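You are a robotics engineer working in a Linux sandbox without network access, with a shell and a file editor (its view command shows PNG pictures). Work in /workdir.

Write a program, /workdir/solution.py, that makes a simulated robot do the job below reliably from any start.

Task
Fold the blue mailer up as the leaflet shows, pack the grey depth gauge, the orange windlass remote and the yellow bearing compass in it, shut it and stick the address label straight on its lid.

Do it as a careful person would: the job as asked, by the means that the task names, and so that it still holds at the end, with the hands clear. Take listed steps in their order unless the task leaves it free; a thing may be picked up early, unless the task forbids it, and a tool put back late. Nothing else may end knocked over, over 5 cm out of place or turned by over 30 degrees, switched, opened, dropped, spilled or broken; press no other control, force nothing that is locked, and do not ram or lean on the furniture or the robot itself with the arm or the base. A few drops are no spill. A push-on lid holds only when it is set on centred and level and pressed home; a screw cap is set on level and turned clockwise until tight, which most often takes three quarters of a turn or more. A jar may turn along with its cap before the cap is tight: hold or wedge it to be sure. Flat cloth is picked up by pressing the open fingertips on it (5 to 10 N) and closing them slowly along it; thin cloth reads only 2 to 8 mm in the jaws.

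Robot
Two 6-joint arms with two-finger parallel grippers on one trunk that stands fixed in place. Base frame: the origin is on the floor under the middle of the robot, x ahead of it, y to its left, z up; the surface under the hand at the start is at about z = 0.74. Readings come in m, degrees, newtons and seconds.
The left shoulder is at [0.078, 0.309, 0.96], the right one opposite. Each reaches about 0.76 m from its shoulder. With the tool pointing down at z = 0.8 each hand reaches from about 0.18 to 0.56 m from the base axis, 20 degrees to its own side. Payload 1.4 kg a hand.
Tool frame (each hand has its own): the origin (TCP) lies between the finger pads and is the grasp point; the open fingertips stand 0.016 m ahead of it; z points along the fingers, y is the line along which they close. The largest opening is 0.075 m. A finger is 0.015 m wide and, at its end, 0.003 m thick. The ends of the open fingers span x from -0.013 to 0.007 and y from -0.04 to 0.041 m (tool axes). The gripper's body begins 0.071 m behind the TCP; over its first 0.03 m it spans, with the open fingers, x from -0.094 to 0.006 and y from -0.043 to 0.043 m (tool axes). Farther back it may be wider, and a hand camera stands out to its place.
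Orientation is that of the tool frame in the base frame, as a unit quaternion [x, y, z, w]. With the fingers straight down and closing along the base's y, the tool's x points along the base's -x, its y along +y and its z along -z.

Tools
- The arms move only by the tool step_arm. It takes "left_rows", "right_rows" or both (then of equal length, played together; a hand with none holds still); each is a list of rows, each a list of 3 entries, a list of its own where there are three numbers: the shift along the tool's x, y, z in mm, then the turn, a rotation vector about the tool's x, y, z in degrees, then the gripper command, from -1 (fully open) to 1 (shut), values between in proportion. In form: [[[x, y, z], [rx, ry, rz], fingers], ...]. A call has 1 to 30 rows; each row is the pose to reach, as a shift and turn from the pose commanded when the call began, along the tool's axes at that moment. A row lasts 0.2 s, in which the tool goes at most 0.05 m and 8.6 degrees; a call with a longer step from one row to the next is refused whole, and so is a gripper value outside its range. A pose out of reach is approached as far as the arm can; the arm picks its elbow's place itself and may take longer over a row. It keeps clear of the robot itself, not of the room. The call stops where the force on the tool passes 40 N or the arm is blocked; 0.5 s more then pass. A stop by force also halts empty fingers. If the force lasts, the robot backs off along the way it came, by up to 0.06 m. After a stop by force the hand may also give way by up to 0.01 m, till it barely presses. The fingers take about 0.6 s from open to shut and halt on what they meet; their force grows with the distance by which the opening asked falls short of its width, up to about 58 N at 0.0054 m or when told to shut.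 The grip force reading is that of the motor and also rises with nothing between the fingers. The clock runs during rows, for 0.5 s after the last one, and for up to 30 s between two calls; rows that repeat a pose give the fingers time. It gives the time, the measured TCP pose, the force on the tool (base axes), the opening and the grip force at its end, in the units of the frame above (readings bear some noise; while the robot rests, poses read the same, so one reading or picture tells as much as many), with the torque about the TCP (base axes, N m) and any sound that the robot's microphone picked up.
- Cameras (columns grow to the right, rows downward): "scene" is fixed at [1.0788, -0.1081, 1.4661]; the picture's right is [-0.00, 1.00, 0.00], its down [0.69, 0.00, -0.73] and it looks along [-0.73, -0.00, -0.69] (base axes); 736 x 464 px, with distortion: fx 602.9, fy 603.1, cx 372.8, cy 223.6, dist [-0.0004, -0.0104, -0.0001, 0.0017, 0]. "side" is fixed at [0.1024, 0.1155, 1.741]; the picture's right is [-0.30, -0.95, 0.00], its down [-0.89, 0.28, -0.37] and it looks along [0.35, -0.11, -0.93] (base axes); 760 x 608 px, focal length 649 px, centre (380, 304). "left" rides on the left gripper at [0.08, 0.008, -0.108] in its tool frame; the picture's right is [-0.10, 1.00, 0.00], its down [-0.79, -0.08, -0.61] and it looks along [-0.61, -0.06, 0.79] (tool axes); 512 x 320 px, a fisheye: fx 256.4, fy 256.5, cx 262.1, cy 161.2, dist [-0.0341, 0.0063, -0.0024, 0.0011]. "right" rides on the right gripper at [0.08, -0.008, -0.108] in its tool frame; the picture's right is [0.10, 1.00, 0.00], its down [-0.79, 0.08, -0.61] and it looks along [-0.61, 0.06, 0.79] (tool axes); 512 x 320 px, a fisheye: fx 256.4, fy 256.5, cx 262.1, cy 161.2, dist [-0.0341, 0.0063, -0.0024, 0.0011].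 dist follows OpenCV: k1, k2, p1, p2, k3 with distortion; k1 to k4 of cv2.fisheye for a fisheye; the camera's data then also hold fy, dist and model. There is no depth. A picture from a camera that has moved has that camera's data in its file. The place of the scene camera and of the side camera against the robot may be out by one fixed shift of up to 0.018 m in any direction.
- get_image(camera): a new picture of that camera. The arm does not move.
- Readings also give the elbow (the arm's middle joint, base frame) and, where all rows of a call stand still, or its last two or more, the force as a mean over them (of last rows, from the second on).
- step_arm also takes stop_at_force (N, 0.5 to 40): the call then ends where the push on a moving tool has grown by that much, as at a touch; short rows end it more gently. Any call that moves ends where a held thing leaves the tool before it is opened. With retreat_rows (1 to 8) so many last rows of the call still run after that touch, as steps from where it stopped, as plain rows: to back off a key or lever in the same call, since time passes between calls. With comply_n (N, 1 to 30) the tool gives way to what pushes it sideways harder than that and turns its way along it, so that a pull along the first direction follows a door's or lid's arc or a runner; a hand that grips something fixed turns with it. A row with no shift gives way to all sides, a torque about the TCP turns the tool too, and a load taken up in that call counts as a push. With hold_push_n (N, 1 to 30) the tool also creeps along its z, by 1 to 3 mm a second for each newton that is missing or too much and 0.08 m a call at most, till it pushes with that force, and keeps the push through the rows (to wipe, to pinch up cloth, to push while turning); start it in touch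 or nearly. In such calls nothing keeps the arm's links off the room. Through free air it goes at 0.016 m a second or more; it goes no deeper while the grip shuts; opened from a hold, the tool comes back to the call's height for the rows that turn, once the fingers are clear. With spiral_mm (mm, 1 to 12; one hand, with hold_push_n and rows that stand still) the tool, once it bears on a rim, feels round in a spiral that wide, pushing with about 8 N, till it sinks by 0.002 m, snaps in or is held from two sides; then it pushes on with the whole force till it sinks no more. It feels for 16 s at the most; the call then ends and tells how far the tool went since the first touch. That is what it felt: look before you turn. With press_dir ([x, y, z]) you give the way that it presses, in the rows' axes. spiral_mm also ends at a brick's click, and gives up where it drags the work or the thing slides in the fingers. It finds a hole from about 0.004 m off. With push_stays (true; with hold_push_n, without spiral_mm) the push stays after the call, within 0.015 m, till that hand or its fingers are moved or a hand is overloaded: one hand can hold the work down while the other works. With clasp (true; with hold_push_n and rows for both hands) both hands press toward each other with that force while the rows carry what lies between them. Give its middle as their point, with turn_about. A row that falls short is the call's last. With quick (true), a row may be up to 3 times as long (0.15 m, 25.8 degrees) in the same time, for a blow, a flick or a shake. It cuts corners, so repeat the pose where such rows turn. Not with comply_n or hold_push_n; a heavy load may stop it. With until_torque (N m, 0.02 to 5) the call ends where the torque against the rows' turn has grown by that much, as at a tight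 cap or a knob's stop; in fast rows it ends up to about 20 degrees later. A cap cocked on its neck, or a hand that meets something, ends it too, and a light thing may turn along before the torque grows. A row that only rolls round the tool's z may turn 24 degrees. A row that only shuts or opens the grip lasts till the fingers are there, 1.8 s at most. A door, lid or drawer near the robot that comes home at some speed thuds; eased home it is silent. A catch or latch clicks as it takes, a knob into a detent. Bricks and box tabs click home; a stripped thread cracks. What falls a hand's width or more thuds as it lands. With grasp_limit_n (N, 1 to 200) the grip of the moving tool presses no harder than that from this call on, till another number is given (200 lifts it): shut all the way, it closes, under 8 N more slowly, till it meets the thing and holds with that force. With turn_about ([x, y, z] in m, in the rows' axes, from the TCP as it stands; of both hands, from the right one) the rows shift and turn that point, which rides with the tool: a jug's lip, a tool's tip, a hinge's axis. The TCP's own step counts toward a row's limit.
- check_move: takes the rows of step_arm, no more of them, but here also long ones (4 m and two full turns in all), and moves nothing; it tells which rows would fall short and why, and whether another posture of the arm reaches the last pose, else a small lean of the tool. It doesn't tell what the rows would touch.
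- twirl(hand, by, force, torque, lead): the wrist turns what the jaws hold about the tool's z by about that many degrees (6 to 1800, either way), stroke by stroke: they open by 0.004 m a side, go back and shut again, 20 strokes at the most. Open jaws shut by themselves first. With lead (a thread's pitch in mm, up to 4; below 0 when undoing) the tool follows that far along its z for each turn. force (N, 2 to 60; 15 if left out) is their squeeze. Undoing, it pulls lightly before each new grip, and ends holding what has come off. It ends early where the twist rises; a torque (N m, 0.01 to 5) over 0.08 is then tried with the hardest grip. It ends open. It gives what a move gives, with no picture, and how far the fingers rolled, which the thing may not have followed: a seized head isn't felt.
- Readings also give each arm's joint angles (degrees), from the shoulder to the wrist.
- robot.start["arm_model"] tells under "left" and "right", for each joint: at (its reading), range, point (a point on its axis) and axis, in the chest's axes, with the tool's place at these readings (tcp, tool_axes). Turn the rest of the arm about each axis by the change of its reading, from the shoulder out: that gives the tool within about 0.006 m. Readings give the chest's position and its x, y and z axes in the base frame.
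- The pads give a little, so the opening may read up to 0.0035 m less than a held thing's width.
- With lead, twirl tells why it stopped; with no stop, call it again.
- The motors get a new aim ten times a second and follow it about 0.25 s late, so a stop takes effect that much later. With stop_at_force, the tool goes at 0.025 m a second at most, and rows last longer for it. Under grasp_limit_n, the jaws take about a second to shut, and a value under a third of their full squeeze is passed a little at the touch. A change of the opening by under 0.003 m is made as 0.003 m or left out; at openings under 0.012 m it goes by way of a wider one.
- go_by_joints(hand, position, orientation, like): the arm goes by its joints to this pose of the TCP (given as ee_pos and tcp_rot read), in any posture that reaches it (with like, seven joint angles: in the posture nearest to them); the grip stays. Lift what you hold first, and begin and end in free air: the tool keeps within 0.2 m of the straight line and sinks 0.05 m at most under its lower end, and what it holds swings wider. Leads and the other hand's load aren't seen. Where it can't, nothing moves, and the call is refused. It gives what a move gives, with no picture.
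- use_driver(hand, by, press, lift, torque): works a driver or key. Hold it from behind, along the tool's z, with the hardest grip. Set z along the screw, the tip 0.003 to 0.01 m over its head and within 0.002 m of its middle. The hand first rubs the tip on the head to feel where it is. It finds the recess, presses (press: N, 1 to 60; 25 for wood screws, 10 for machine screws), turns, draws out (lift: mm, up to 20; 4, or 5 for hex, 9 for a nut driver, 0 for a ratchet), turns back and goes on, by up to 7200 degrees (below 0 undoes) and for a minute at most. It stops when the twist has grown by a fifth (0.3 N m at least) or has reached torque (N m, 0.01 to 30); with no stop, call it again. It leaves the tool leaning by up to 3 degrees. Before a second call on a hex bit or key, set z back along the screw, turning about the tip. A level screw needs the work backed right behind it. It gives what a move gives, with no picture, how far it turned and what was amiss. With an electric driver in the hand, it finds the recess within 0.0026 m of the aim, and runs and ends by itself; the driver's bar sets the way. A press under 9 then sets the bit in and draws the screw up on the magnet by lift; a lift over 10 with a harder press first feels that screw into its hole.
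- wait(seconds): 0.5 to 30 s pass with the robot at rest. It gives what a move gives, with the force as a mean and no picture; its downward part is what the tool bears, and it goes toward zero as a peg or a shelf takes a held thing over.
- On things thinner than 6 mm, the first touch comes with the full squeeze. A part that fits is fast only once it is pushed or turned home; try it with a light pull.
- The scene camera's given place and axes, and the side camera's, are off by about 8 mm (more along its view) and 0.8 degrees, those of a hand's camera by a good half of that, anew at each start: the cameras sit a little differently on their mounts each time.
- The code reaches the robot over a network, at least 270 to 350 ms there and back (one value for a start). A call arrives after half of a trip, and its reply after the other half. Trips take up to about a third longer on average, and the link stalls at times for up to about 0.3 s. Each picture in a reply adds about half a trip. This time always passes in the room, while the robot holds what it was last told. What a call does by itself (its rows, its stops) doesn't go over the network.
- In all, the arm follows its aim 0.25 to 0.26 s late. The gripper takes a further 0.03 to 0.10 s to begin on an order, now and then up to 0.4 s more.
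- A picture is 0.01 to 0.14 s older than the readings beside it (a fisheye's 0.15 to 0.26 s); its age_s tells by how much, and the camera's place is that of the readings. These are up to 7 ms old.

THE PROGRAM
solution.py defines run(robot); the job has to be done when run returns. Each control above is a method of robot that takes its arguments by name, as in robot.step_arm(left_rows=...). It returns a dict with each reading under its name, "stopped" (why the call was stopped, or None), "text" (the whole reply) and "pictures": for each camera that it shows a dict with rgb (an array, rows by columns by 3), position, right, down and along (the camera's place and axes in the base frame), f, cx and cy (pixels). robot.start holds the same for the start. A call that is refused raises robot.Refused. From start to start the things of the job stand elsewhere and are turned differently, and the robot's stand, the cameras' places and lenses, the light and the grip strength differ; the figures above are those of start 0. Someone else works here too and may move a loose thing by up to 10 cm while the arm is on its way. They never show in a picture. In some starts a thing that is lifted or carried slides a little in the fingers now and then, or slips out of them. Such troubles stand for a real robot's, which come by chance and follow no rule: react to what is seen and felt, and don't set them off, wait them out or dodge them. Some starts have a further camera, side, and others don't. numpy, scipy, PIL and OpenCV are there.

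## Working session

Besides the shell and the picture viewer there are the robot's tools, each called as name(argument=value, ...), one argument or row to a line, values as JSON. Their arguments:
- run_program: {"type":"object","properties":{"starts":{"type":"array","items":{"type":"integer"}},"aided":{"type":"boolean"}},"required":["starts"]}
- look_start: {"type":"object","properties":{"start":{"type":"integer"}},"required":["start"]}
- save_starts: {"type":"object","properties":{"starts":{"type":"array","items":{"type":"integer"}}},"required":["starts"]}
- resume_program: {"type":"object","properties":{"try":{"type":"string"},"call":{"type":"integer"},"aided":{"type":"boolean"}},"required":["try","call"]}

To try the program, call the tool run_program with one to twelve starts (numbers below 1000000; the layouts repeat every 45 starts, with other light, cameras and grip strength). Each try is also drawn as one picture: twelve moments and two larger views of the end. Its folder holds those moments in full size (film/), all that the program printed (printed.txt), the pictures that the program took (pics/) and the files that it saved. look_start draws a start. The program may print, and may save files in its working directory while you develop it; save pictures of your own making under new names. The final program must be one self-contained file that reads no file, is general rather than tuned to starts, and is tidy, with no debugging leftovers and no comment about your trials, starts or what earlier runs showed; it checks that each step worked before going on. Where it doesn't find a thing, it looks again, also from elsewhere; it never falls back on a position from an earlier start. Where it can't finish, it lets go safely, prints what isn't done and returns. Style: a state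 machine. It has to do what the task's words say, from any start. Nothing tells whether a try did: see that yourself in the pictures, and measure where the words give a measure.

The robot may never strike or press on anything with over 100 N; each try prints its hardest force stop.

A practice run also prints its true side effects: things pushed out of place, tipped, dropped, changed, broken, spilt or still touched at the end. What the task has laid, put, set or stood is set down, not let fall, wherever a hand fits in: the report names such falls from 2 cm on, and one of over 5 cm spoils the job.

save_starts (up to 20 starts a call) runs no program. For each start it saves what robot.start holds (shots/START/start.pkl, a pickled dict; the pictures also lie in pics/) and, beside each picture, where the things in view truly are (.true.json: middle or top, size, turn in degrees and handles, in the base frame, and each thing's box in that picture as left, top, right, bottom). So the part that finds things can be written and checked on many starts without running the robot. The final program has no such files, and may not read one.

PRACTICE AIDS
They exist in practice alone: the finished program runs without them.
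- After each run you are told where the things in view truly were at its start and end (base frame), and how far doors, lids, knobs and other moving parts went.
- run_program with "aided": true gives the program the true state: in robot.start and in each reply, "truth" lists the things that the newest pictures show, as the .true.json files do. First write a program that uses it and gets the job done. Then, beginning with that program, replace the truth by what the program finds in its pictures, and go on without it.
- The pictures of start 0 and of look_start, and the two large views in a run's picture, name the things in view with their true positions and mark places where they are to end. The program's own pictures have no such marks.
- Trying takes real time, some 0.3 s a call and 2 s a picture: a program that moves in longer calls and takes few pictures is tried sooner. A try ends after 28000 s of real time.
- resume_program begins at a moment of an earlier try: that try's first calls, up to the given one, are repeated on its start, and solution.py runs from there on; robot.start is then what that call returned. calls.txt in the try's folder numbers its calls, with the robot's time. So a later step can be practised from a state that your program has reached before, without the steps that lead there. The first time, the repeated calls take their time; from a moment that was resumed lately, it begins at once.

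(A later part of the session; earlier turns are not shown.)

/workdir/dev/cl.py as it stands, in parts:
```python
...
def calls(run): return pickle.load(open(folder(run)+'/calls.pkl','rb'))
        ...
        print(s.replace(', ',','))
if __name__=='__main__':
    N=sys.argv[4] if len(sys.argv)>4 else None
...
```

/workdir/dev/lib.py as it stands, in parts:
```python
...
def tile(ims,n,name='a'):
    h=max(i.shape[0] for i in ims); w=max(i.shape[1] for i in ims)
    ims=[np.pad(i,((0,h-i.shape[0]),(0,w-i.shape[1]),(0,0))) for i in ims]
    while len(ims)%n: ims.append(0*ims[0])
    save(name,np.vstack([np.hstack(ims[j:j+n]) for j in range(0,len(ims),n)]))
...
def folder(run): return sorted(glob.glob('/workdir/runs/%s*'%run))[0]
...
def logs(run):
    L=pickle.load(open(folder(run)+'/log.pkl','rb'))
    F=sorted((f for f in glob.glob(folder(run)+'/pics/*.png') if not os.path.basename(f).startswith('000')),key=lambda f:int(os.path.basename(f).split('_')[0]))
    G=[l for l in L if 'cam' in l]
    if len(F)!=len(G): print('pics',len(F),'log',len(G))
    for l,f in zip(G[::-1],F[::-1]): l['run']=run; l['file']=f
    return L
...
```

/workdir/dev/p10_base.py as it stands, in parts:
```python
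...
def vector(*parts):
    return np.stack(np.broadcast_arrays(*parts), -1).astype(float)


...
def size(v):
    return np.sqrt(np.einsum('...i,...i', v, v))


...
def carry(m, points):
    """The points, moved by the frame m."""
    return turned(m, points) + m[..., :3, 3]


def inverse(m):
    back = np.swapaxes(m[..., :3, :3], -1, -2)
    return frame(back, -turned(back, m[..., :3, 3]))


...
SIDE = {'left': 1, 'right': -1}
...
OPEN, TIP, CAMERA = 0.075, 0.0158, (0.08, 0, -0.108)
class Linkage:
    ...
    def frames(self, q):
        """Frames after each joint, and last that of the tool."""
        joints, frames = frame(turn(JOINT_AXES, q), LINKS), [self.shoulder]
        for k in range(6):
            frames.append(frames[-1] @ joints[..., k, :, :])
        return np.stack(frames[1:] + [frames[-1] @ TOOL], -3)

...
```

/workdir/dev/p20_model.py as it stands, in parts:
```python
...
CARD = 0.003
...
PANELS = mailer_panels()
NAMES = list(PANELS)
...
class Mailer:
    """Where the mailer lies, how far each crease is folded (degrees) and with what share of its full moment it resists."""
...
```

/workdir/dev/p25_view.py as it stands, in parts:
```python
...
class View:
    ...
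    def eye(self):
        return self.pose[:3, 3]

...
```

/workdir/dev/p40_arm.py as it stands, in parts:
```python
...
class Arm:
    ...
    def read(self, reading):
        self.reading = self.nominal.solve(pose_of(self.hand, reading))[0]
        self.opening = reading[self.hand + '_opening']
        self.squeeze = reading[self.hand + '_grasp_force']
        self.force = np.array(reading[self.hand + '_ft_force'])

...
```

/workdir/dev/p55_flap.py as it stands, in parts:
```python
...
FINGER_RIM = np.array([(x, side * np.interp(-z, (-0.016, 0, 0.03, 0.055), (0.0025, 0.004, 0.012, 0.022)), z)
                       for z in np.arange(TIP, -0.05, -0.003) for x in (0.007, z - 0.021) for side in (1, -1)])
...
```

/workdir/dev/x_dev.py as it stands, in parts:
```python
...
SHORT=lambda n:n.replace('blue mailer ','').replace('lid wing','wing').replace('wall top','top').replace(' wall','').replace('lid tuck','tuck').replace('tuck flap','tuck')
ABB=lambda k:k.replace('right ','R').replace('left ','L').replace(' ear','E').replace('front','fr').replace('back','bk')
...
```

View /workdir/v/a.png

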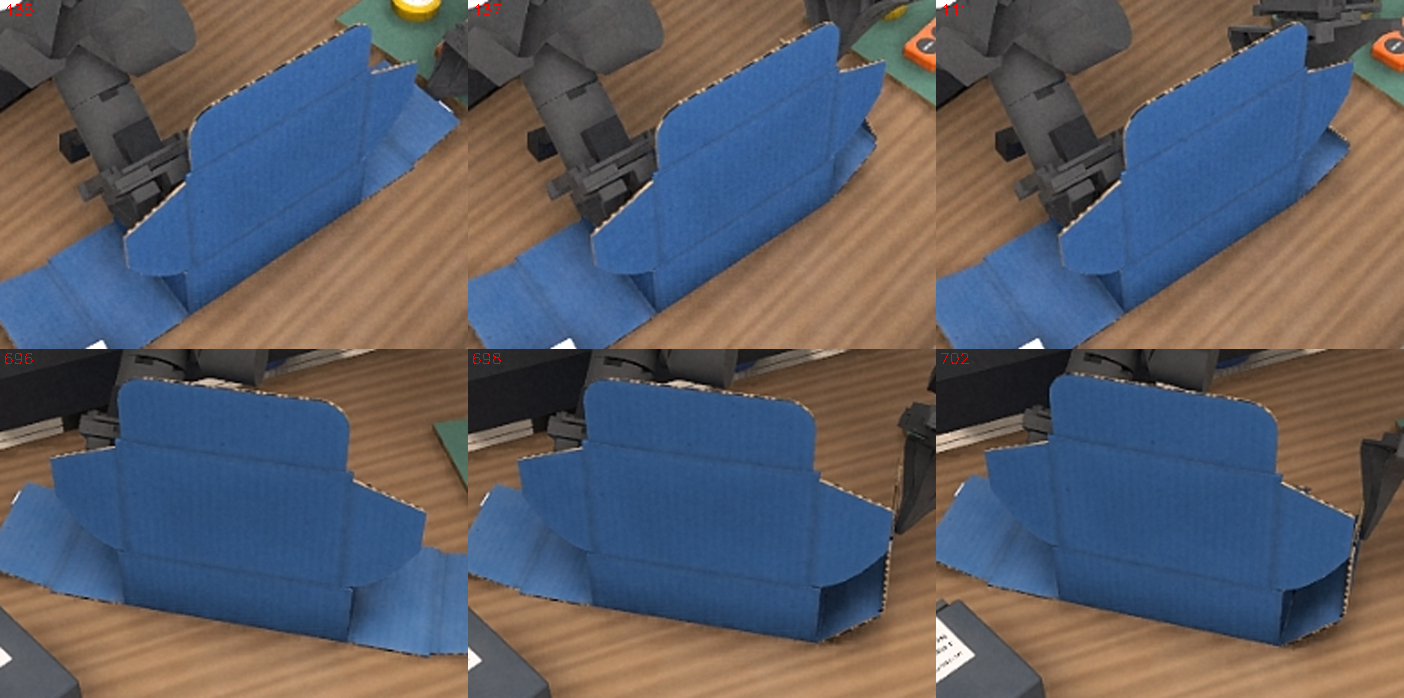

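```bash
cd /workdir/dev && cat > sec.py <<'E'
from cl import *
def section(c,h,axes=(1,2),centre=None,scale=1700,W=250,H=290,names=None,known={}):
    T={SHORT(t['name']):t['now'] for t in c['truth'] if 'now' in t}; known.update(T); m=Mailer(np.eye(4),known); B=inverse(c['place'])
    centre=centre or (SIDE[h]*.125,.078); im=np.full((H,W,3),255,np.uint8)
    px=lambda p:np.stack([(p[...,axes[0]]-centre[0])*scale+W/2,H/2-(p[...,axes[1]]-centre[1])*scale],-1).round().astype(np.int32)
    for n,f in zip(NAMES,m.frames()):
        o=PANELS[n][3]
        for z in (0,CARD): cv2.polylines(im,[px(carry(f,vector(o[:,0],o[:,1],z)))],True,(0,0,255) if n in (names or [h+x for x in(' outer',' top',' inner')]) else(190,190,230),1)
    r=c['arms'][h]
    for pose,col in((r['meant'],(255,170,170)),(r['pose'],(60,60,60))):
        for s in(1,-1):
            P=FINGER_RIM*(1,0,1); out=P+abs(FINGER_RIM*(0,1,0))*(0,s,0)+(0,s*r['opening']/2,0); inn=P+(0,s*r['opening']/2,0)
            cv2.polylines(im,[cv2.convexHull(px(carry(B@pose,np.vstack([out,inn]))))],True,col,1)
    cv2.putText(im,str(c['n']),(3,14),0,0.5,(0,0,0),1); return im
if __name__=='__main__':
    ims=[]
    for a in sys.argv[1:]:
        run,h,lo,hi=a.split(':'); ims+=[section(c,h) for c in calls(run) if int(lo)<=c['n']<=int(hi) and c.get('truth')]
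    tile(ims,6)
E
python3 sec.py 063_start8:left:434:446 063_start5:left:438:450 063_start1:left:448:460
```

```text
(no output)
```

View /workdir/v/a.png

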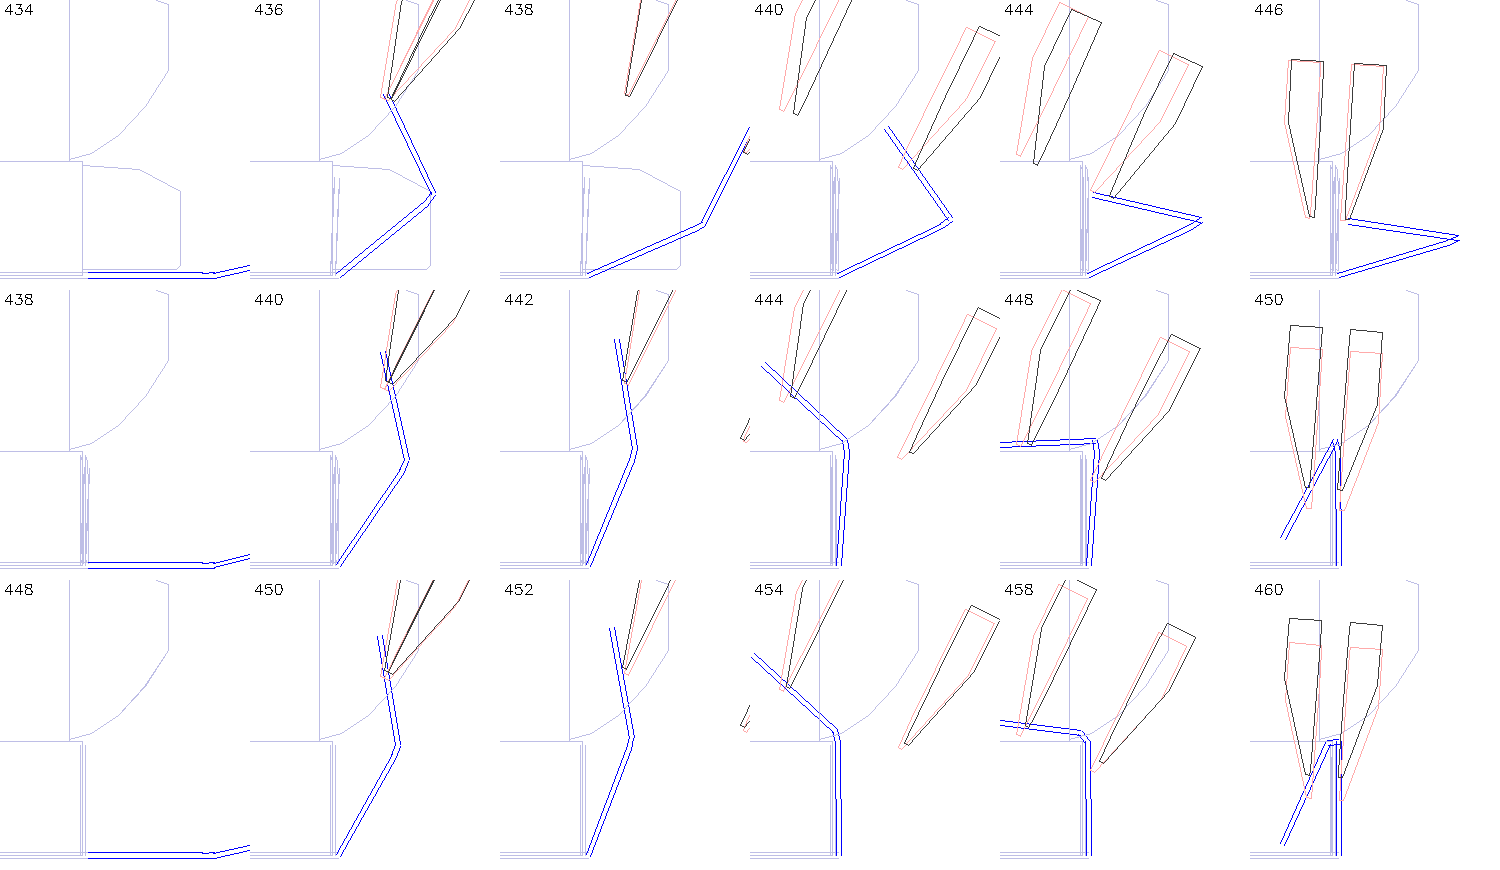

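```bash
cd /workdir/dev && cat > t42.py <<'E'
from sec import *
ims=[]
for run in ['063_start%d'%i for i in(8,5,1,9,10,12,6)]:
    for c in calls(run):
        if c['line'][-1:]==[2334] and c.get('truth'):
            h=[h for h in SIDE if c['rows'][h]][0]; ims.append(section(c,h,centre=(SIDE[h]*.245,.04),scale=2600,H=230))
            R=(inverse(c['place'])@c['arms'][h]['pose']); print(run,h,'z axis',R[:3,2].round(2),'y axis',R[:3,1].round(2),'tip',(1000*carry(R,(0,0,TIP))).round())
tile(ims,5)
E
python3 t42.py
```

```text
063_start8 left z axis [-0.1  -0.43 -0.9 ] y axis [-0.01  0.9  -0.43] tip [  3. 247.   2.]
063_start8 right z axis [-0.05  0.7  -0.71] y axis [0.11 0.71 0.69] tip [ -14. -235.    4.]
063_start5 left z axis [ 0.04 -0.43 -0.9 ] y axis [-0.07  0.9  -0.43] tip [ 15. 245.  -1.]
063_start5 right z axis [-0.13  0.74 -0.66] y axis [-0.03  0.67  0.74] tip [   1. -238.    2.]
063_start1 left z axis [ 0.13 -0.47 -0.87] y axis [-0.    0.88 -0.48] tip [  2. 245.   1.]
063_start9 left z axis [ 0.24 -0.51 -0.83] y axis [-0.01  0.85 -0.53] tip [ -9. 242.   1.]
063_start10 left z axis [ 0.34 -0.48 -0.81] y axis [ 0.04  0.87 -0.5 ] tip [  5. 245.   2.]
063_start12 left z axis [ 0.23 -0.4  -0.89] y axis [-0.04  0.91 -0.42] tip [-15. 246.   2.]
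063_start6 left z axis [ 0.3  -0.39 -0.87] y axis [ 0.03  0.92 -0.39] tip [ 16. 243.   2.]
```

View /workdir/v/a.png

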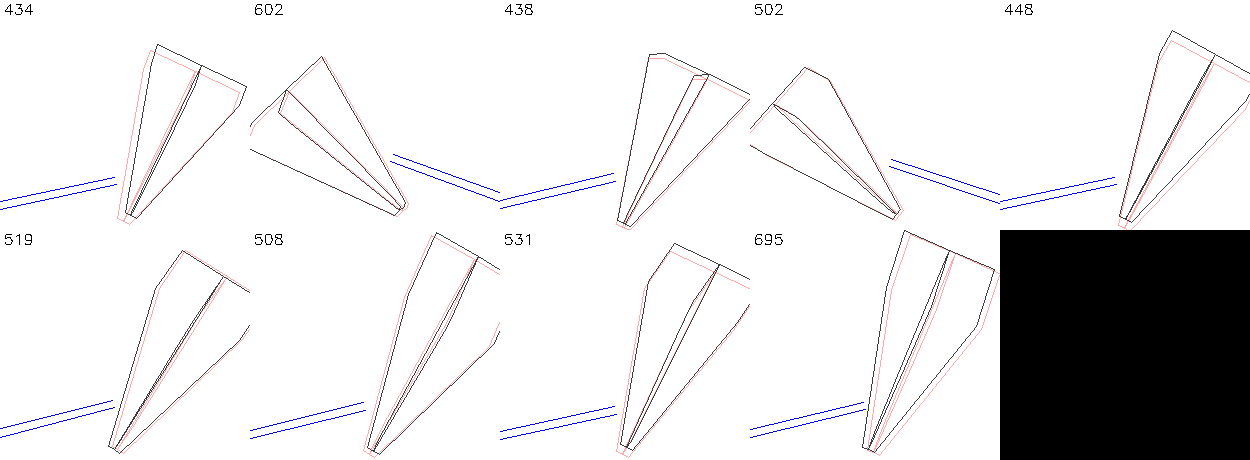

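```bash
cd /workdir/dev && cat > t43.py <<'E'
from cl import *
import re
for run in sys.argv[1:]:
    C=calls(run); tr=open(folder(run)+'/trace.txt').read(); cur=[]
    for c in C+[None]:
        if c and 'pinch' in c['stack'] and c.get('truth'): cur.append(c)
        elif cur and (c is None or 'pinch' not in c['stack'] or 'verify' in c['stack']):
            h=[h for h in SIDE if cur[0]['rows'][h]][0]
            Ts=[{SHORT(t['name']):t['now'] for t in k['truth'] if 'now' in t} for k in cur]
            L=[l for l in logs(run) if l['n']>=cur[0]['n']][0]; name=list(L['state']['unsure'])[0]
            R=inverse(cur[0]['place'])@cur[0]['arms'][h]['meant']
            print(run[9:],cur[0]['n'],h[0],ABB(name),'r%.2f'%size(cur[0]['arms'][h]['meant'][:2,3]-(.078,SIDE[h]*.309)),' ; '.join('%.0f op%.0f s%.0f F%.0f%s'%(T.get(name,-9),1000*k['arms'][h]['opening'],k['arms'][h]['squeeze'],k['arms'][h]['force'][2],'!' if k['stopped'] else '') for k,T in zip(cur,Ts)))
            cur=[]
E
python3 t43.py 063_start{1,2,4,5,6,7,8,9,10,12,13}
```

```text
1 44 l Linner r0.28 0 op69 s0 F18 ; 0 op64 s6 F18 ; 10 op61 s8 F18 ; 31 op61 s6 F18 ; 11 op75 s0 F-0 ; -9 op75 s0 F-1 ; -9 op75 s0 F-0 ; -9 op75 s0 F-1 ; -9 op75 s0 F-0 ; -9 op75 s0 F-0
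1 83 r RbkE r0.43 0 op61 s0 F16 ; 0 op59 s10 F15 ; 13 op59 s8 F17 ; 40 op48 s15 F18 ; 9 op75 s0 F1
1 136 l LbkE r0.39 0 op62 s0 F18 ; 0 op54 s7 F16 ; 10 op54 s6 F17 ; 31 op50 s12 F14 ; 11 op75 s0 F1
1 245 r fr r0.25 0 op71 s0 F19 ; 0 op63 s8 F19 ; 12 op63 s8 F17 ; 0 op35 s0 F13 ; 0 op75 s0 F-1 ; 0 op71 s0 F19 ; 0 op64 s10 F18 ; 12 op64 s10 F17 ; 36 op63 s7 F16 ; 16 op74 s0 F1 ; 16 op74 s0 F17 ; 16 op63 s7 F14 ; 29 op60 s18 F18 ; 52 op59 s7 F16 ; 28 op75 s0 F-1
2 46 r Rinner r0.18 0 op69 s0 F18 ; 0 op64 s9 F17 ; 10 op64 s8 F18 ; 28 op61 s6 F15 ; 13 op75 s0 F-2
2 71 r RbkE r0.27 0 op61 s0 F18 ; 0 op60 s10 F17 ; 14 op60 s7 F18 ; 7 op29 s0 F14 ; 7 op74 s0 F-2
4 48 r Linner r0.45 0 op69 s0 F18 ; -0 op68 s6 F15 ; 11 op65 s9 F14 ; 37 op61 s6 F16 ; 18 op75 s0 F0
4 70 r Rinner r0.38 0 op69 s0 F15 ; 0 op67 s7 F14 ; 11 op67 s5 F18 ; 37 op61 s8 F18 ; 18 op75 s0 F-1 ; -9 op62 s0 F15 ; -9 op56 s11 F15 ; -9 op56 s10 F16 ; -9 op51 s6 F18 ; -9 op75 s0 F-1
4 153 r RbkE r0.45 0 op62 s0 F17 ; 0 op58 s6 F15 ; 0 op41 s0 F15 ; 0 op30 s0 F14 ; 0 op75 s0 F-1 ; 0 op62 s0 F16 ; 0 op57 s9 F14 ; 13 op57 s6 F16 ; 39 op49 s21 F18 ; 16 op75 s0 F-1
4 289 r fr r0.29 0 op71 s0 F16 ; 0 op69 s10 F17 ; 11 op69 s7 F17 ; 5 op53 s0 F16 ; 5 op75 s0 F-1 ; 5 op75 s0 F18 ; 5 op67 s8 F16 ; 15 op67 s7 F19 ; 7 op44 s0 F16 ; 7 op75 s0 F-0 ; 7 op75 s0 F20 ; 5 op70 s6 F16 ; 16 op67 s7 F17 ; 37 op63 s6 F19 ; 15 op75 s0 F-1 ; 15 op75 s0 F16 ; 15 op65 s7 F13 ; 27 op62 s9 F16 ; 48 op61 s5 F18 ; 24 op75 s0 F-1
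5 58 l Linner r0.21 0 op69 s0 F16 ; 0 op66 s8 F15 ; 9 op65 s7 F16 ; 29 op62 s7 F17 ; 13 op75 s0 F-1
5 80 r Rinner r0.36 0 op69 s0 F18 ; 0 op66 s10 F15 ; 12 op66 s8 F19 ; 37 op61 s20 F19 ; 18 op75 s0 F-0 ; -9 op75 s0 F0 ; -9 op75 s0 F1 ; -9 op75 s0 F0 ; -9 op75 s0 F-0 ; -9 op75 s0 F-0
5 158 r RbkE r0.45 0 op61 s0 F16 ; 0 op58 s9 F17 ; 13 op57 s7 F17 ; 38 op52 s11 F17 ; 18 op75 s0 F-0
5 243 r fr r0.30 0 op71 s0 F17 ; 0 op64 s9 F19 ; 11 op64 s8 F16 ; 35 op64 s6 F17 ; 15 op75 s0 F-0 ; 15 op75 s0 F17 ; 15 op64 s12 F18 ; 26 op62 s7 F17 ; 49 op60 s11 F18 ; 25 op75 s0 F0
6 44 r RbkE r0.34 0 op61 s0 F14 ; 0 op59 s8 F15 ; 13 op58 s6 F15 ; 0 op30 s0 F15 ; 2 op75 s0 F-0 ; 2 op62 s0 F18 ; 2 op57 s8 F16 ; 13 op57 s6 F18 ; 38 op53 s6 F18 ; 18 op75 s0 F-0
6 151 l LbkE r0.29 0 op61 s0 F17 ; 0 op57 s11 F15 ; 12 op57 s9 F16 ; 2 op32 s0 F16 ; 6 op75 s0 F1 ; 6 op72 s0 F17 ; 6 op62 s9 F14 ; 20 op61 s5 F16 ; 43 op53 s23 F16 ; 22 op75 s0 F0
6 253 l Linner r0.26 0 op69 s0 F20 ; 0 op67 s6 F17 ; 11 op64 s9 F18 ; 33 op61 s9 F17 ; 13 op75 s0 F-1
6 293 r Rinner r0.22 0 op69 s0 F14 ; 0 op67 s7 F15 ; 7 op67 s6 F16 ; 26 op64 s6 F16 ; 11 op74 s0 F-0
6 389 r fr r0.44 0 op71 s0 F15 ; 0 op68 s9 F17 ; 12 op68 s7 F15 ; 5 op34 s0 F14 ; 5 op75 s0 F0 ; 5 op75 s0 F18 ; 5 op67 s8 F18
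6 430 r fr r0.44 5 op75 s0 F15
6 467 r fr r0.44 5 op75 s0 F18 ; 5 op69 s7 F16 ; 17 op68 s6 F16 ; 4 op36 s0 F14 ; 4 op74 s0 F-0 ; 4 op74 s0 F18 ; 4 op70 s6 F16 ; 16 op64 s10 F16 ; 41 op63 s8 F17 ; 20 op75 s0 F0
7 43 l Linner r0.28 0 op70 s0 F15 ; -0 op68 s8 F15 ; 9 op68 s7 F17 ; 29 op64 s7 F16 ; 14 op75 s0 F1
7 70 r Rinner r0.32 0 op69 s0 F15 ; 0 op65 s11 F14 ; 12 op65 s9 F15 ; 37 op60 s11 F16 ; 17 op75 s0 F-1 ; 17 op62 s0 F17 ; 17 op56 s12 F17 ; 17 op56 s10 F17 ; 17 op52 s20 F18 ; 17 op75 s0 F-1
7 161 l LbkE r0.39 0 op62 s0 F16 ; 0 op57 s10 F17 ; 11 op57 s8 F16 ; 31 op53 s6 F17 ; 12 op75 s0 F-0
7 272 r fr r0.24 0 op71 s0 F16 ; 0 op66 s8 F17 ; 13 op66 s6 F15 ; 2 op37 s0 F12 ; 2 op75 s0 F-0 ; 2 op71 s0 F14 ; 2 op62 s8 F17 ; 14 op62 s7 F16 ; 40 op61 s7 F16 ; 19 op75 s0 F-0
8 46 r Rinner r0.26 0 op69 s0 F20 ; 0 op65 s12 F17 ; 13 op65 s9 F17 ; 41 op59 s14 F15 ; 20 op75 s0 F-1 ; 20 op62 s1 F16 ; 20 op60 s12 F17 ; 20 op60 s9 F15 ; 20 op53 s7 F18 ; 20 op75 s0 F0
8 118 l LbkE r0.29 0 op62 s0 F16 ; 0 op54 s7 F16 ; 13 op54 s5 F17 ; 39 op53 s6 F18 ; 18 op75 s0 F0
8 187 l Linner r0.26 0 op69 s0 F18 ; 0 op68 s12 F16 ; 9 op68 s11 F16 ; 28 op67 s6 F18 ; 12 op75 s0 F-1
8 255 r fr r0.29 0 op70 s0 F16 ; 0 op63 s10 F16 ; 12 op63 s10 F18 ; 37 op63 s7 F17 ; 17 op75 s0 F0
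9 61 l Linner r0.36 0 op69 s0 F17 ; 0 op61 s8 F16 ; 12 op61 s7 F17 ; 36 op61 s6 F17 ; 14 op74 s0 F0
9 86 r Rinner r0.23 0 op69 s0 F18 ; 0 op67 s7 F16 ; 11 op66 s5 F19 ; 39 op61 s10 F18 ; 18 op75 s0 F-0 ; 18 op62 s0 F16 ; 18 op60 s7 F16 ; 18 op56 s6 F17 ; 18 op53 s5 F17 ; 18 op75 s0 F-0
9 173 l LbkE r0.47 0 op61 s0 F20 ; 0 op53 s11 F19 ; 10 op53 s10 F18 ; 31 op53 s10 F16 ; 11 op75 s0 F-1
9 304 r fr r0.24 0 op70 s0 F19 ; 0 op66 s7 F18 ; 12 op63 s12 F17 ; 35 op63 s12 F17 ; 16 op75 s0 F0 ; 16 op75 s0 F16 ; 15 op67 s7 F18 ; 26 op64 s7 F18 ; 48 op61 s8 F19 ; 25 op75 s0 F-1
10 43 l Linner r0.30 0 op69 s0 F17 ; 0 op63 s11 F17 ; 10 op62 s9 F18 ; 31 op62 s6 F18 ; 13 op75 s0 F-1 ; -9 op75 s0 F1 ; -9 op75 s0 F0 ; -9 op75 s0 F-1 ; -9 op75 s0 F-1 ; -9 op75 s0 F-1 ; 13 op62 s0 F18 ; 13 op55 s10 F18 ; 13 op55 s9 F18 ; 13 op54 s6 F17 ; 13 op75 s0 F0
10 146 r RbkE r0.41 0 op62 s0 F18 ; 0 op58 s11 F18 ; 13 op58 s10 F20 ; 39 op54 s6 F19 ; 19 op75 s0 F-1
10 248 r fr r0.23 0 op71 s0 F24 ; 0 op66 s6 F22 ; 0 op48 s0 F20 ; 0 op35 s0 F14 ; 0 op75 s0 F-1 ; 0 op71 s0 F24 ; 0 op66 s10 F23 ; 12 op66 s7 F22 ; 6 op34 s0 F17 ; 7 op74 s0 F0 ; 7 op74 s0 F22 ; 6 op69 s6 F18 ; 18 op66 s13 F22 ; 41 op63 s7 F19 ; 19 op75 s0 F0
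12 44 l Linner r0.39 0 op69 s0 F17 ; 0 op65 s7 F17 ; 10 op65 s7 F17 ; 30 op60 s11 F18 ; 11 op75 s0 F-1
12 71 r Rinner r0.28 0 op69 s0 F17 ; 1 op63 s7 F15 ; 12 op63 s6 F16 ; 39 op56 s16 F21 ; 19 op75 s0 F-1 ; 19 op62 s0 F18 ; 19 op59 s8 F16 ; 19 op59 s6 F19 ; 19 op30 s0 F15 ; 19 op75 s0 F-1 ; 19 op62 s0 F18 ; 19 op54 s9 F16 ; 19 op54 s9 F19 ; 19 op54 s8 F17 ; 19 op75 s0 F-1
12 167 r LbkE r0.43 0 op61 s0 F18 ; 0 op57 s12 F15 ; 13 op57 s10 F16 ; 38 op53 s8 F15 ; 18 op75 s0 F-1
12 300 r fr r0.23 0 op71 s0 F22 ; 0 op67 s10 F20 ; 0 op36 s0 F15 ; 0 op36 s0 F14 ; 0 op75 s0 F0 ; 0 op71 s0 F18 ; 0 op64 s7 F18 ; 12 op64 s7 F18 ; 37 op64 s5 F16 ; 17 op75 s0 F0 ; 17 op74 s0 F20 ; 17 op64 s9 F18 ; 29 op64 s5 F17 ; 53 op60 s8 F17 ; 28 op74 s0 F-0
13 47 r Linner r0.40 0 op70 s0 F15 ; 0 op68 s8 F16 ; 10 op68 s6 F17 ; 35 op64 s6 F18 ; 18 op75 s0 F-1
13 71 r RbkE r0.48 0 op61 s0 F16 ; 0 op54 s8 F14 ; 13 op54 s9 F17 ; 38 op53 s6 F17 ; 15 op75 s0 F-1
13 135 r Rinner r0.43 0 op69 s0 F16 ; 1 op61 s9 F14 ; 13 op61 s9 F15 ; 39 op60 s9 F17 ; 16 op74 s0 F0 ; -9 op62 s0 F17 ; -9 op58 s9 F16 ; -9 op57 s7 F17 ; -9 op54 s8 F18 ; -9 op75 s0 F-1
13 287 r fr r0.28 0 op71 s0 F18 ; 0 op64 s7 F18 ; 11 op64 s6 F18 ; 32 op64 s6 F17 ; 13 op75 s0 F-0 ; 13 op74 s0 F19 ; 13 op64 s10 F14 ; 23 op64 s8 F19 ; 45 op61 s6 F18 ; 22 op75 s0 F-1
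```

```bash
cd /workdir/dev && cat p42_room.py && python3 cl.py 063_start6 86 96 'right back ear' && python3 cl.py 063_start7 318 342 front,back && python3 cl.py 063_start10 340 348 front,back
```

```text
# ---------------------------------------------------------------- keeping clear
# Margins are scaled so that 0 is a touch or a limit and 1 is comfortable.

BERTH = np.r_[np.clip(0.25 * (TIP - SHUT_HAND[:, 2]), 0.004, 0.012), np.full(sum(len(b) for _, b in ARM), 0.015)]
FINGERS, FINGERTIPS = np.flatnonzero(JAW), np.flatnonzero(SHUT_HAND[:, 2] > 0.005)
FAR = 0.03


def nearby(columns, corners):
    """The indices of the balls, given as rows of x, y, z and radius, that may be near the hull of the corners."""
    low, high = corners.min(0) - FAR, corners.max(0) + FAR
    near = np.flatnonzero(columns[2] - columns[3] < high[2])
    for k in (1, 0):
        near = near[abs(columns[k, near] - (low[k] + high[k]) / 2) - columns[3, near] < (high[k] - low[k]) / 2]
    return near


def clearance(balls, others):
    """The least gap between each of a stack of sets of balls and one other set."""
    if others.ndim > 2:
        return ball_gap(balls, others)
    columns = balls.reshape(-1, 4).T.astype(np.float32, order='C')
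    gaps = np.full(columns.shape[1], 2 * FAR)
    for radius in np.unique(others[:, 3]):
        centres = others[others[:, 3] == radius, :3].astype(np.float32)
        near = nearby(columns, np.vstack([centres - radius, centres + radius]))
        own = columns.take(near, 1)
        squares = (np.c_[-2 * centres, (centres ** 2).sum(1)] @ np.vstack([own[:3], np.ones_like(own[0])])).min(0)
        gaps[near] = np.minimum(gaps[near], np.sqrt(abs(squares + (own[:3] ** 2).sum(0))) - radius - own[3])
    return gaps.reshape(balls.shape[:-1]).min(-1)


def card_gaps(balls, frames, spared=()):
    """For each ball the gap to the nearest panel; the panels that are spared do not count for the fingers."""
    columns, corners = balls.reshape(-1, 4).T.copy(), carry(frames[LOOP_PANEL], LOOP_PLACE)
    gaps, index = np.full(columns.shape[1], FAR), nearby(columns, corners)
    columns, finger = columns.take(index, 1), index % balls.shape[-2] < len(FINGERS)
    for k, (name, m, bounds) in enumerate(zip(NAMES, frames, BOUNDS)):
        near = nearby(columns, corners[LOOP_PANEL == k])
        near = near[~finger[near]] if name in spared else near
        local = m[:3, :3].T @ (columns[:3].take(near, 1) - m[:3, 3:])
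        beside, above = (bounds[:, :2] @ local[:2] - bounds[:, 2:]).max(0), abs(local[2] - CARD / 2) - CARD / 2
        gap = np.hypot(np.maximum(beside, 0), np.maximum(above, 0)) - columns[3, near]
        gaps[index[near]] = np.minimum(gaps[index[near]], gap)
    return gaps.reshape(balls.shape[:-1])


class Posture:
    """An arm at some true joint angles: where it is, and where the robot's own guard takes it to be."""

    def __init__(self, arm, joints, opening, load=0, held=None):
        aim = arm.reading_at(joints) + load
        frames = arm.true.frames(joints)
        self.margin = (joint_margin(aim) - 1.5) / 10
        self.balls, self.told = arm_balls(frames, opening), arm_balls(arm.nominal.frames(aim), opening)
        self.held = None if held is None else moved_balls(frames[..., 6, :, :], held)

    def margin_to(self, other):
        gap = np.minimum(clearance(self.balls, other.balls) - 0.002, clearance(self.told, other.told) - 0.007)
        if self.held is not None:
            gap = np.minimum(gap, clearance(self.held, other.balls))
        return gap / 0.015


class Room:
    """What the arms must keep clear of: the table, the robot itself, and boxes around the things on the table."""

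    def __init__(self):
        self.boxes = {}

    def add(self, name, place, half):
        corners = np.array([(x, y, z) for x in (-1, 1) for y in (-1, 1) for z in (-1, 1)]) * half
        self.boxes[name] = (inverse(place), np.array(half), carry(place, corners))

    def remove(self, *names):
        for name in names:
            self.boxes.pop(name, None)

    def gaps(self, balls):
        """For each ball the gap to the nearest box."""
        flat = balls.reshape(-1, 4)
        columns, gaps = flat.T.copy(), np.minimum(box_gaps(flat, *BASE), FAR)
        for back, half, corners in self.boxes.values():
            near = nearby(columns, corners)
            gaps[near] = np.minimum(gaps[near], box_gaps(moved_balls(back, flat[near]), (0, 0, 0), half))
        return gaps.reshape(balls.shape[:-1])

    def margins(self, posture, card, other, touch=(), moved=np.eye(4)):
        """[..., 6]: margins to the joints' ends, the robot, the other arm, the things, the table and the (moved) card."""
        balls, told = posture.balls, posture.told[..., :HAND, :]
        own = np.minimum(box_gaps(told, *BASE).min(-1), ball_gap(told, posture.told[..., HAND:HAND + 6, :])) - 0.007
        things, table = self.gaps(balls) - 0.002, balls[..., 2] - balls[..., 3] - TABLE
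        panels = card_gaps(moved_balls(inverse(moved), balls), card, touch)
        if touch:
            table[..., FINGERTIPS] = panels[..., FINGERTIPS] = 1
        things, table, panels = ((gaps / BERTH).min(-1) for gaps in (things, table, panels))
        if posture.held is not None:
            held = posture.held
            things = np.minimum(things, self.gaps(held).min(-1) / 0.012)
            table = np.minimum(table, (held[..., 2] - held[..., 3] - TABLE).min(-1) / 0.012)
            panels = np.minimum(panels, card_gaps(held, card).min(-1) / 0.012)
        return vector(posture.margin, own / 0.012, 2 if other is None else posture.margin_to(other), things, table, panels)

    def route(self, arm, end, opening, card, other, held=None):
        """True joint angles to go through from where the arm is to end, or None."""
        def margin(joints):
            return self.margins(Posture(arm, joints, opening, held=held), card, other)[..., 1:].min(-1)

        ends = np.array([arm.joints_at(arm.goal), end])
        end_poses, end_margins = arm.true.tool(ends), margin(ends) - 0.15

        def clear(a, b):
            joints = np.linspace(a, b, int(abs(b - a).sum() / 2.5) + 3)
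            way, angle = apart(arm.true.tool(joints)[:, None], end_poses)
            return (margin(joints) > np.minimum((end_margins + 12 * way + 0.01 * angle).min(1), 1.3)).all()

        if clear(*ends):
            return [end]
        random = np.random.default_rng(0)
        trees = [[[ends[0]]], [[end]]]
        for attempt in range(400):
            own, facing = trees[attempt % 2], trees[1 - attempt % 2]
            branch = own[int(random.random() ** 2 * len(own))]
            pose = arm.true.tool(branch[-1])
            way = unit(random.normal(size=3) * min(1.0, attempt / 20) + Z - pose[:3, 2]) * random.uniform(0.03, 0.2)
            joints, stretch = arm.true.solve(shift(*way) @ pose)
            if len(branch) > 1:
                joints[3:] += random.random() ** 2 * (facing[0][0] - joints)[3:]
            joints = np.clip(joints, JOINT_LOW + 10, JOINT_HIGH - 10)
            if stretch < 3 or not clear(branch[-1], joints):
                continue
            own.append(branch + [joints])
            for far in sorted(facing, key=lambda b: abs(b[-1] - joints).sum())[:3]:
                if clear(joints, far[-1]):
                    path = own[-1] + far[::-1]
                    return (path[::-1] if attempt % 2 else path)[1:]
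        return None


def optimise(rate, low, high, random, count=240, rounds=5):
    """The best of many tries within the bounds; rate gives the score of each row of a stack of them."""
    low, high = np.array(low, float), np.array(high, float)
    tries = random.uniform(low, high, (2 * count, len(low)))
    scores = rate(tries)
    for k in range(rounds):
        best = np.argsort(-scores)[:max(4, 30 >> k)]
        noise = random.normal(size=(count, len(low))) * (high - low) * 0.16 * 0.65 ** k
        new = np.clip(tries[random.choice(best, count)] + noise * (random.random(noise.shape) < 0.7), low, high)
        tries, scores = np.vstack([tries[best], new]), np.r_[scores[best], rate(new)]
    return tries[scores.argmax()], scores.max()
86 arrive[2283] l1 lag[-1,-1,1] op38 F[-1,1,0]
87 settle[2283] l1 lag[0,1,-1] op38 F[-1,1,1]
88 grasp[2283] l3 lag[1,2,0] op38 F[-1,1,3]
89 begin[2283] l2 lag[1,4,-2] op38 F[0,-1,17]
90 travel[2283] r17 lag[-1,0,-1] op0 F[0,-2,0]
91 settle[2283] r1 lag[-1,0,0] op0 F[1,-1,0]
94 arrive[2283] r1 lag[0,-1,0] op0 F[-3,0,1]
95 push_ove[2287] r3 lag[-4,-1,5] op0 F[-1,-1,0] !! row 3 (right hand): the force on the tool passed 
96 withdraw r6 lag[1,0,-3] op0 F[0,1,-1]
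320 arrive[2283] r1 lag[1,1,2] op0 F[-1,0,0]
321 settle[2283] r1 lag[0,-1,-2] op0 F[0,0,1]
322 settle[2283] r1 lag[1,0,1] op0 F[-2,2,0]
323 settle[2283] r1 lag[1,0,0] op0 F[-1,0,0]
324 push_ove[2287] r3 lag[-1,-7,7] op0 F[0,-3,3] | fr=19 bk=36 @357,-73,742 y-73 !! row 3 (right hand): the force on the tool passed 
326 withdraw r6 lag[0,3,-1] op0 F[1,1,0]
327 withdraw l6 lag[1,1,-7] op68 F[-2,3,1]
328 anchor
329 travel r9 lag[-2,0,-1] op20 F[0,1,-1]
330 anchor
331 travel l20 lag[-1,1,0] op68 F[1,0,0]
332 travel l19 lag[0,-3,-1] op30 F[-1,-1,0]
337 travel r30 lag[-46,155,389] op30 F[1,0,0]
338 travel l19 lag[1,-1,1] op30 F[2,1,1]
339 anchor
340 anchor
341 anchor
340 settle[2283] r1 lag[5,-2,1] op0 F[0,0,0]
343 arrive[2283] r1 lag[4,-2,0] op0 F[-1,0,0]
344 settle[2283] r1 lag[0,1,2] op0 F[1,-1,-1]
345 settle[2283] r1 lag[-2,1,-2] op0 F[-2,1,1]
346 settle[2283] r1 lag[3,-2,2] op0 F[1,0,-1]
347 push_ove[2287] r3 lag[0,-5,3] op0 F[0,0,0] | fr=19 bk=36 @338,-102,741 y-74 !! row 3 (right hand): the force on the tool passed 
```

```bash
cd /workdir/dev; ls; wc -l p*.py x_dev.py; cat mk.sh; cat e40.py; cat ed.py
```

```text
cl.py
dry
dry.py
dry_all.txt
e40.py
ed.py
hyp.pkl
last.py
lay.py
lib.py
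mk.sh
mont.py
old
old2
p10_base.py
p15_body.py
p20_model.py
p25_view.py
p30_fit.py
p40_arm.py
p42_room.py
p44_things.py
p45_eyes.py
p50_work.py
p55_flap.py
p56_lid.py
p57_pack.py
p58_label.py
p60_hands.py
p70_job.py
pk.py
pr.sh
prof.out
prof.py
sec.py
syn.py
t36.py
t37.py
t38.py
t39.py
t40.py
t41.py
t42.py
t43.py
t_cal.py
things.pkl
tr.sh
util.py
wet.py
x_dev.py
zoom.py
   185 p10_base.py
    58 p15_body.py
    82 p20_model.py
    99 p25_view.py
   228 p30_fit.py
   226 p40_arm.py
   152 p42_room.py
    99 p44_things.py
   116 p45_eyes.py
   246 p50_work.py
   283 p55_flap.py
    90 p56_lid.py
    73 p57_pack.py
    58 p58_label.py
   360 p60_hands.py
   382 p70_job.py
    18 pk.py
     5 prof.py
   123 x_dev.py
  2883 total
#!/bin/bash
cd /workdir/dev; cat p[0-9][0-9]_*.py "$@" > ../solution.py; python3 -m py_compile ../solution.py; date


def run(robot): drive(robot,patience=4)
def sub(f,a,b):
    s=open(f).read(); assert s.count(a)==1,(f,a,s.count(a)); open(f,'w').write(s.replace(a,b))
def cut(f,a,b,new=''):
    s=open(f).read(); assert s.count(a)==1,(f,a,s.count(a)); i=s.index(a); k=s.index(b,i) if b else len(s); open(f,'w').write(s[:i]+new+s[k:])
```

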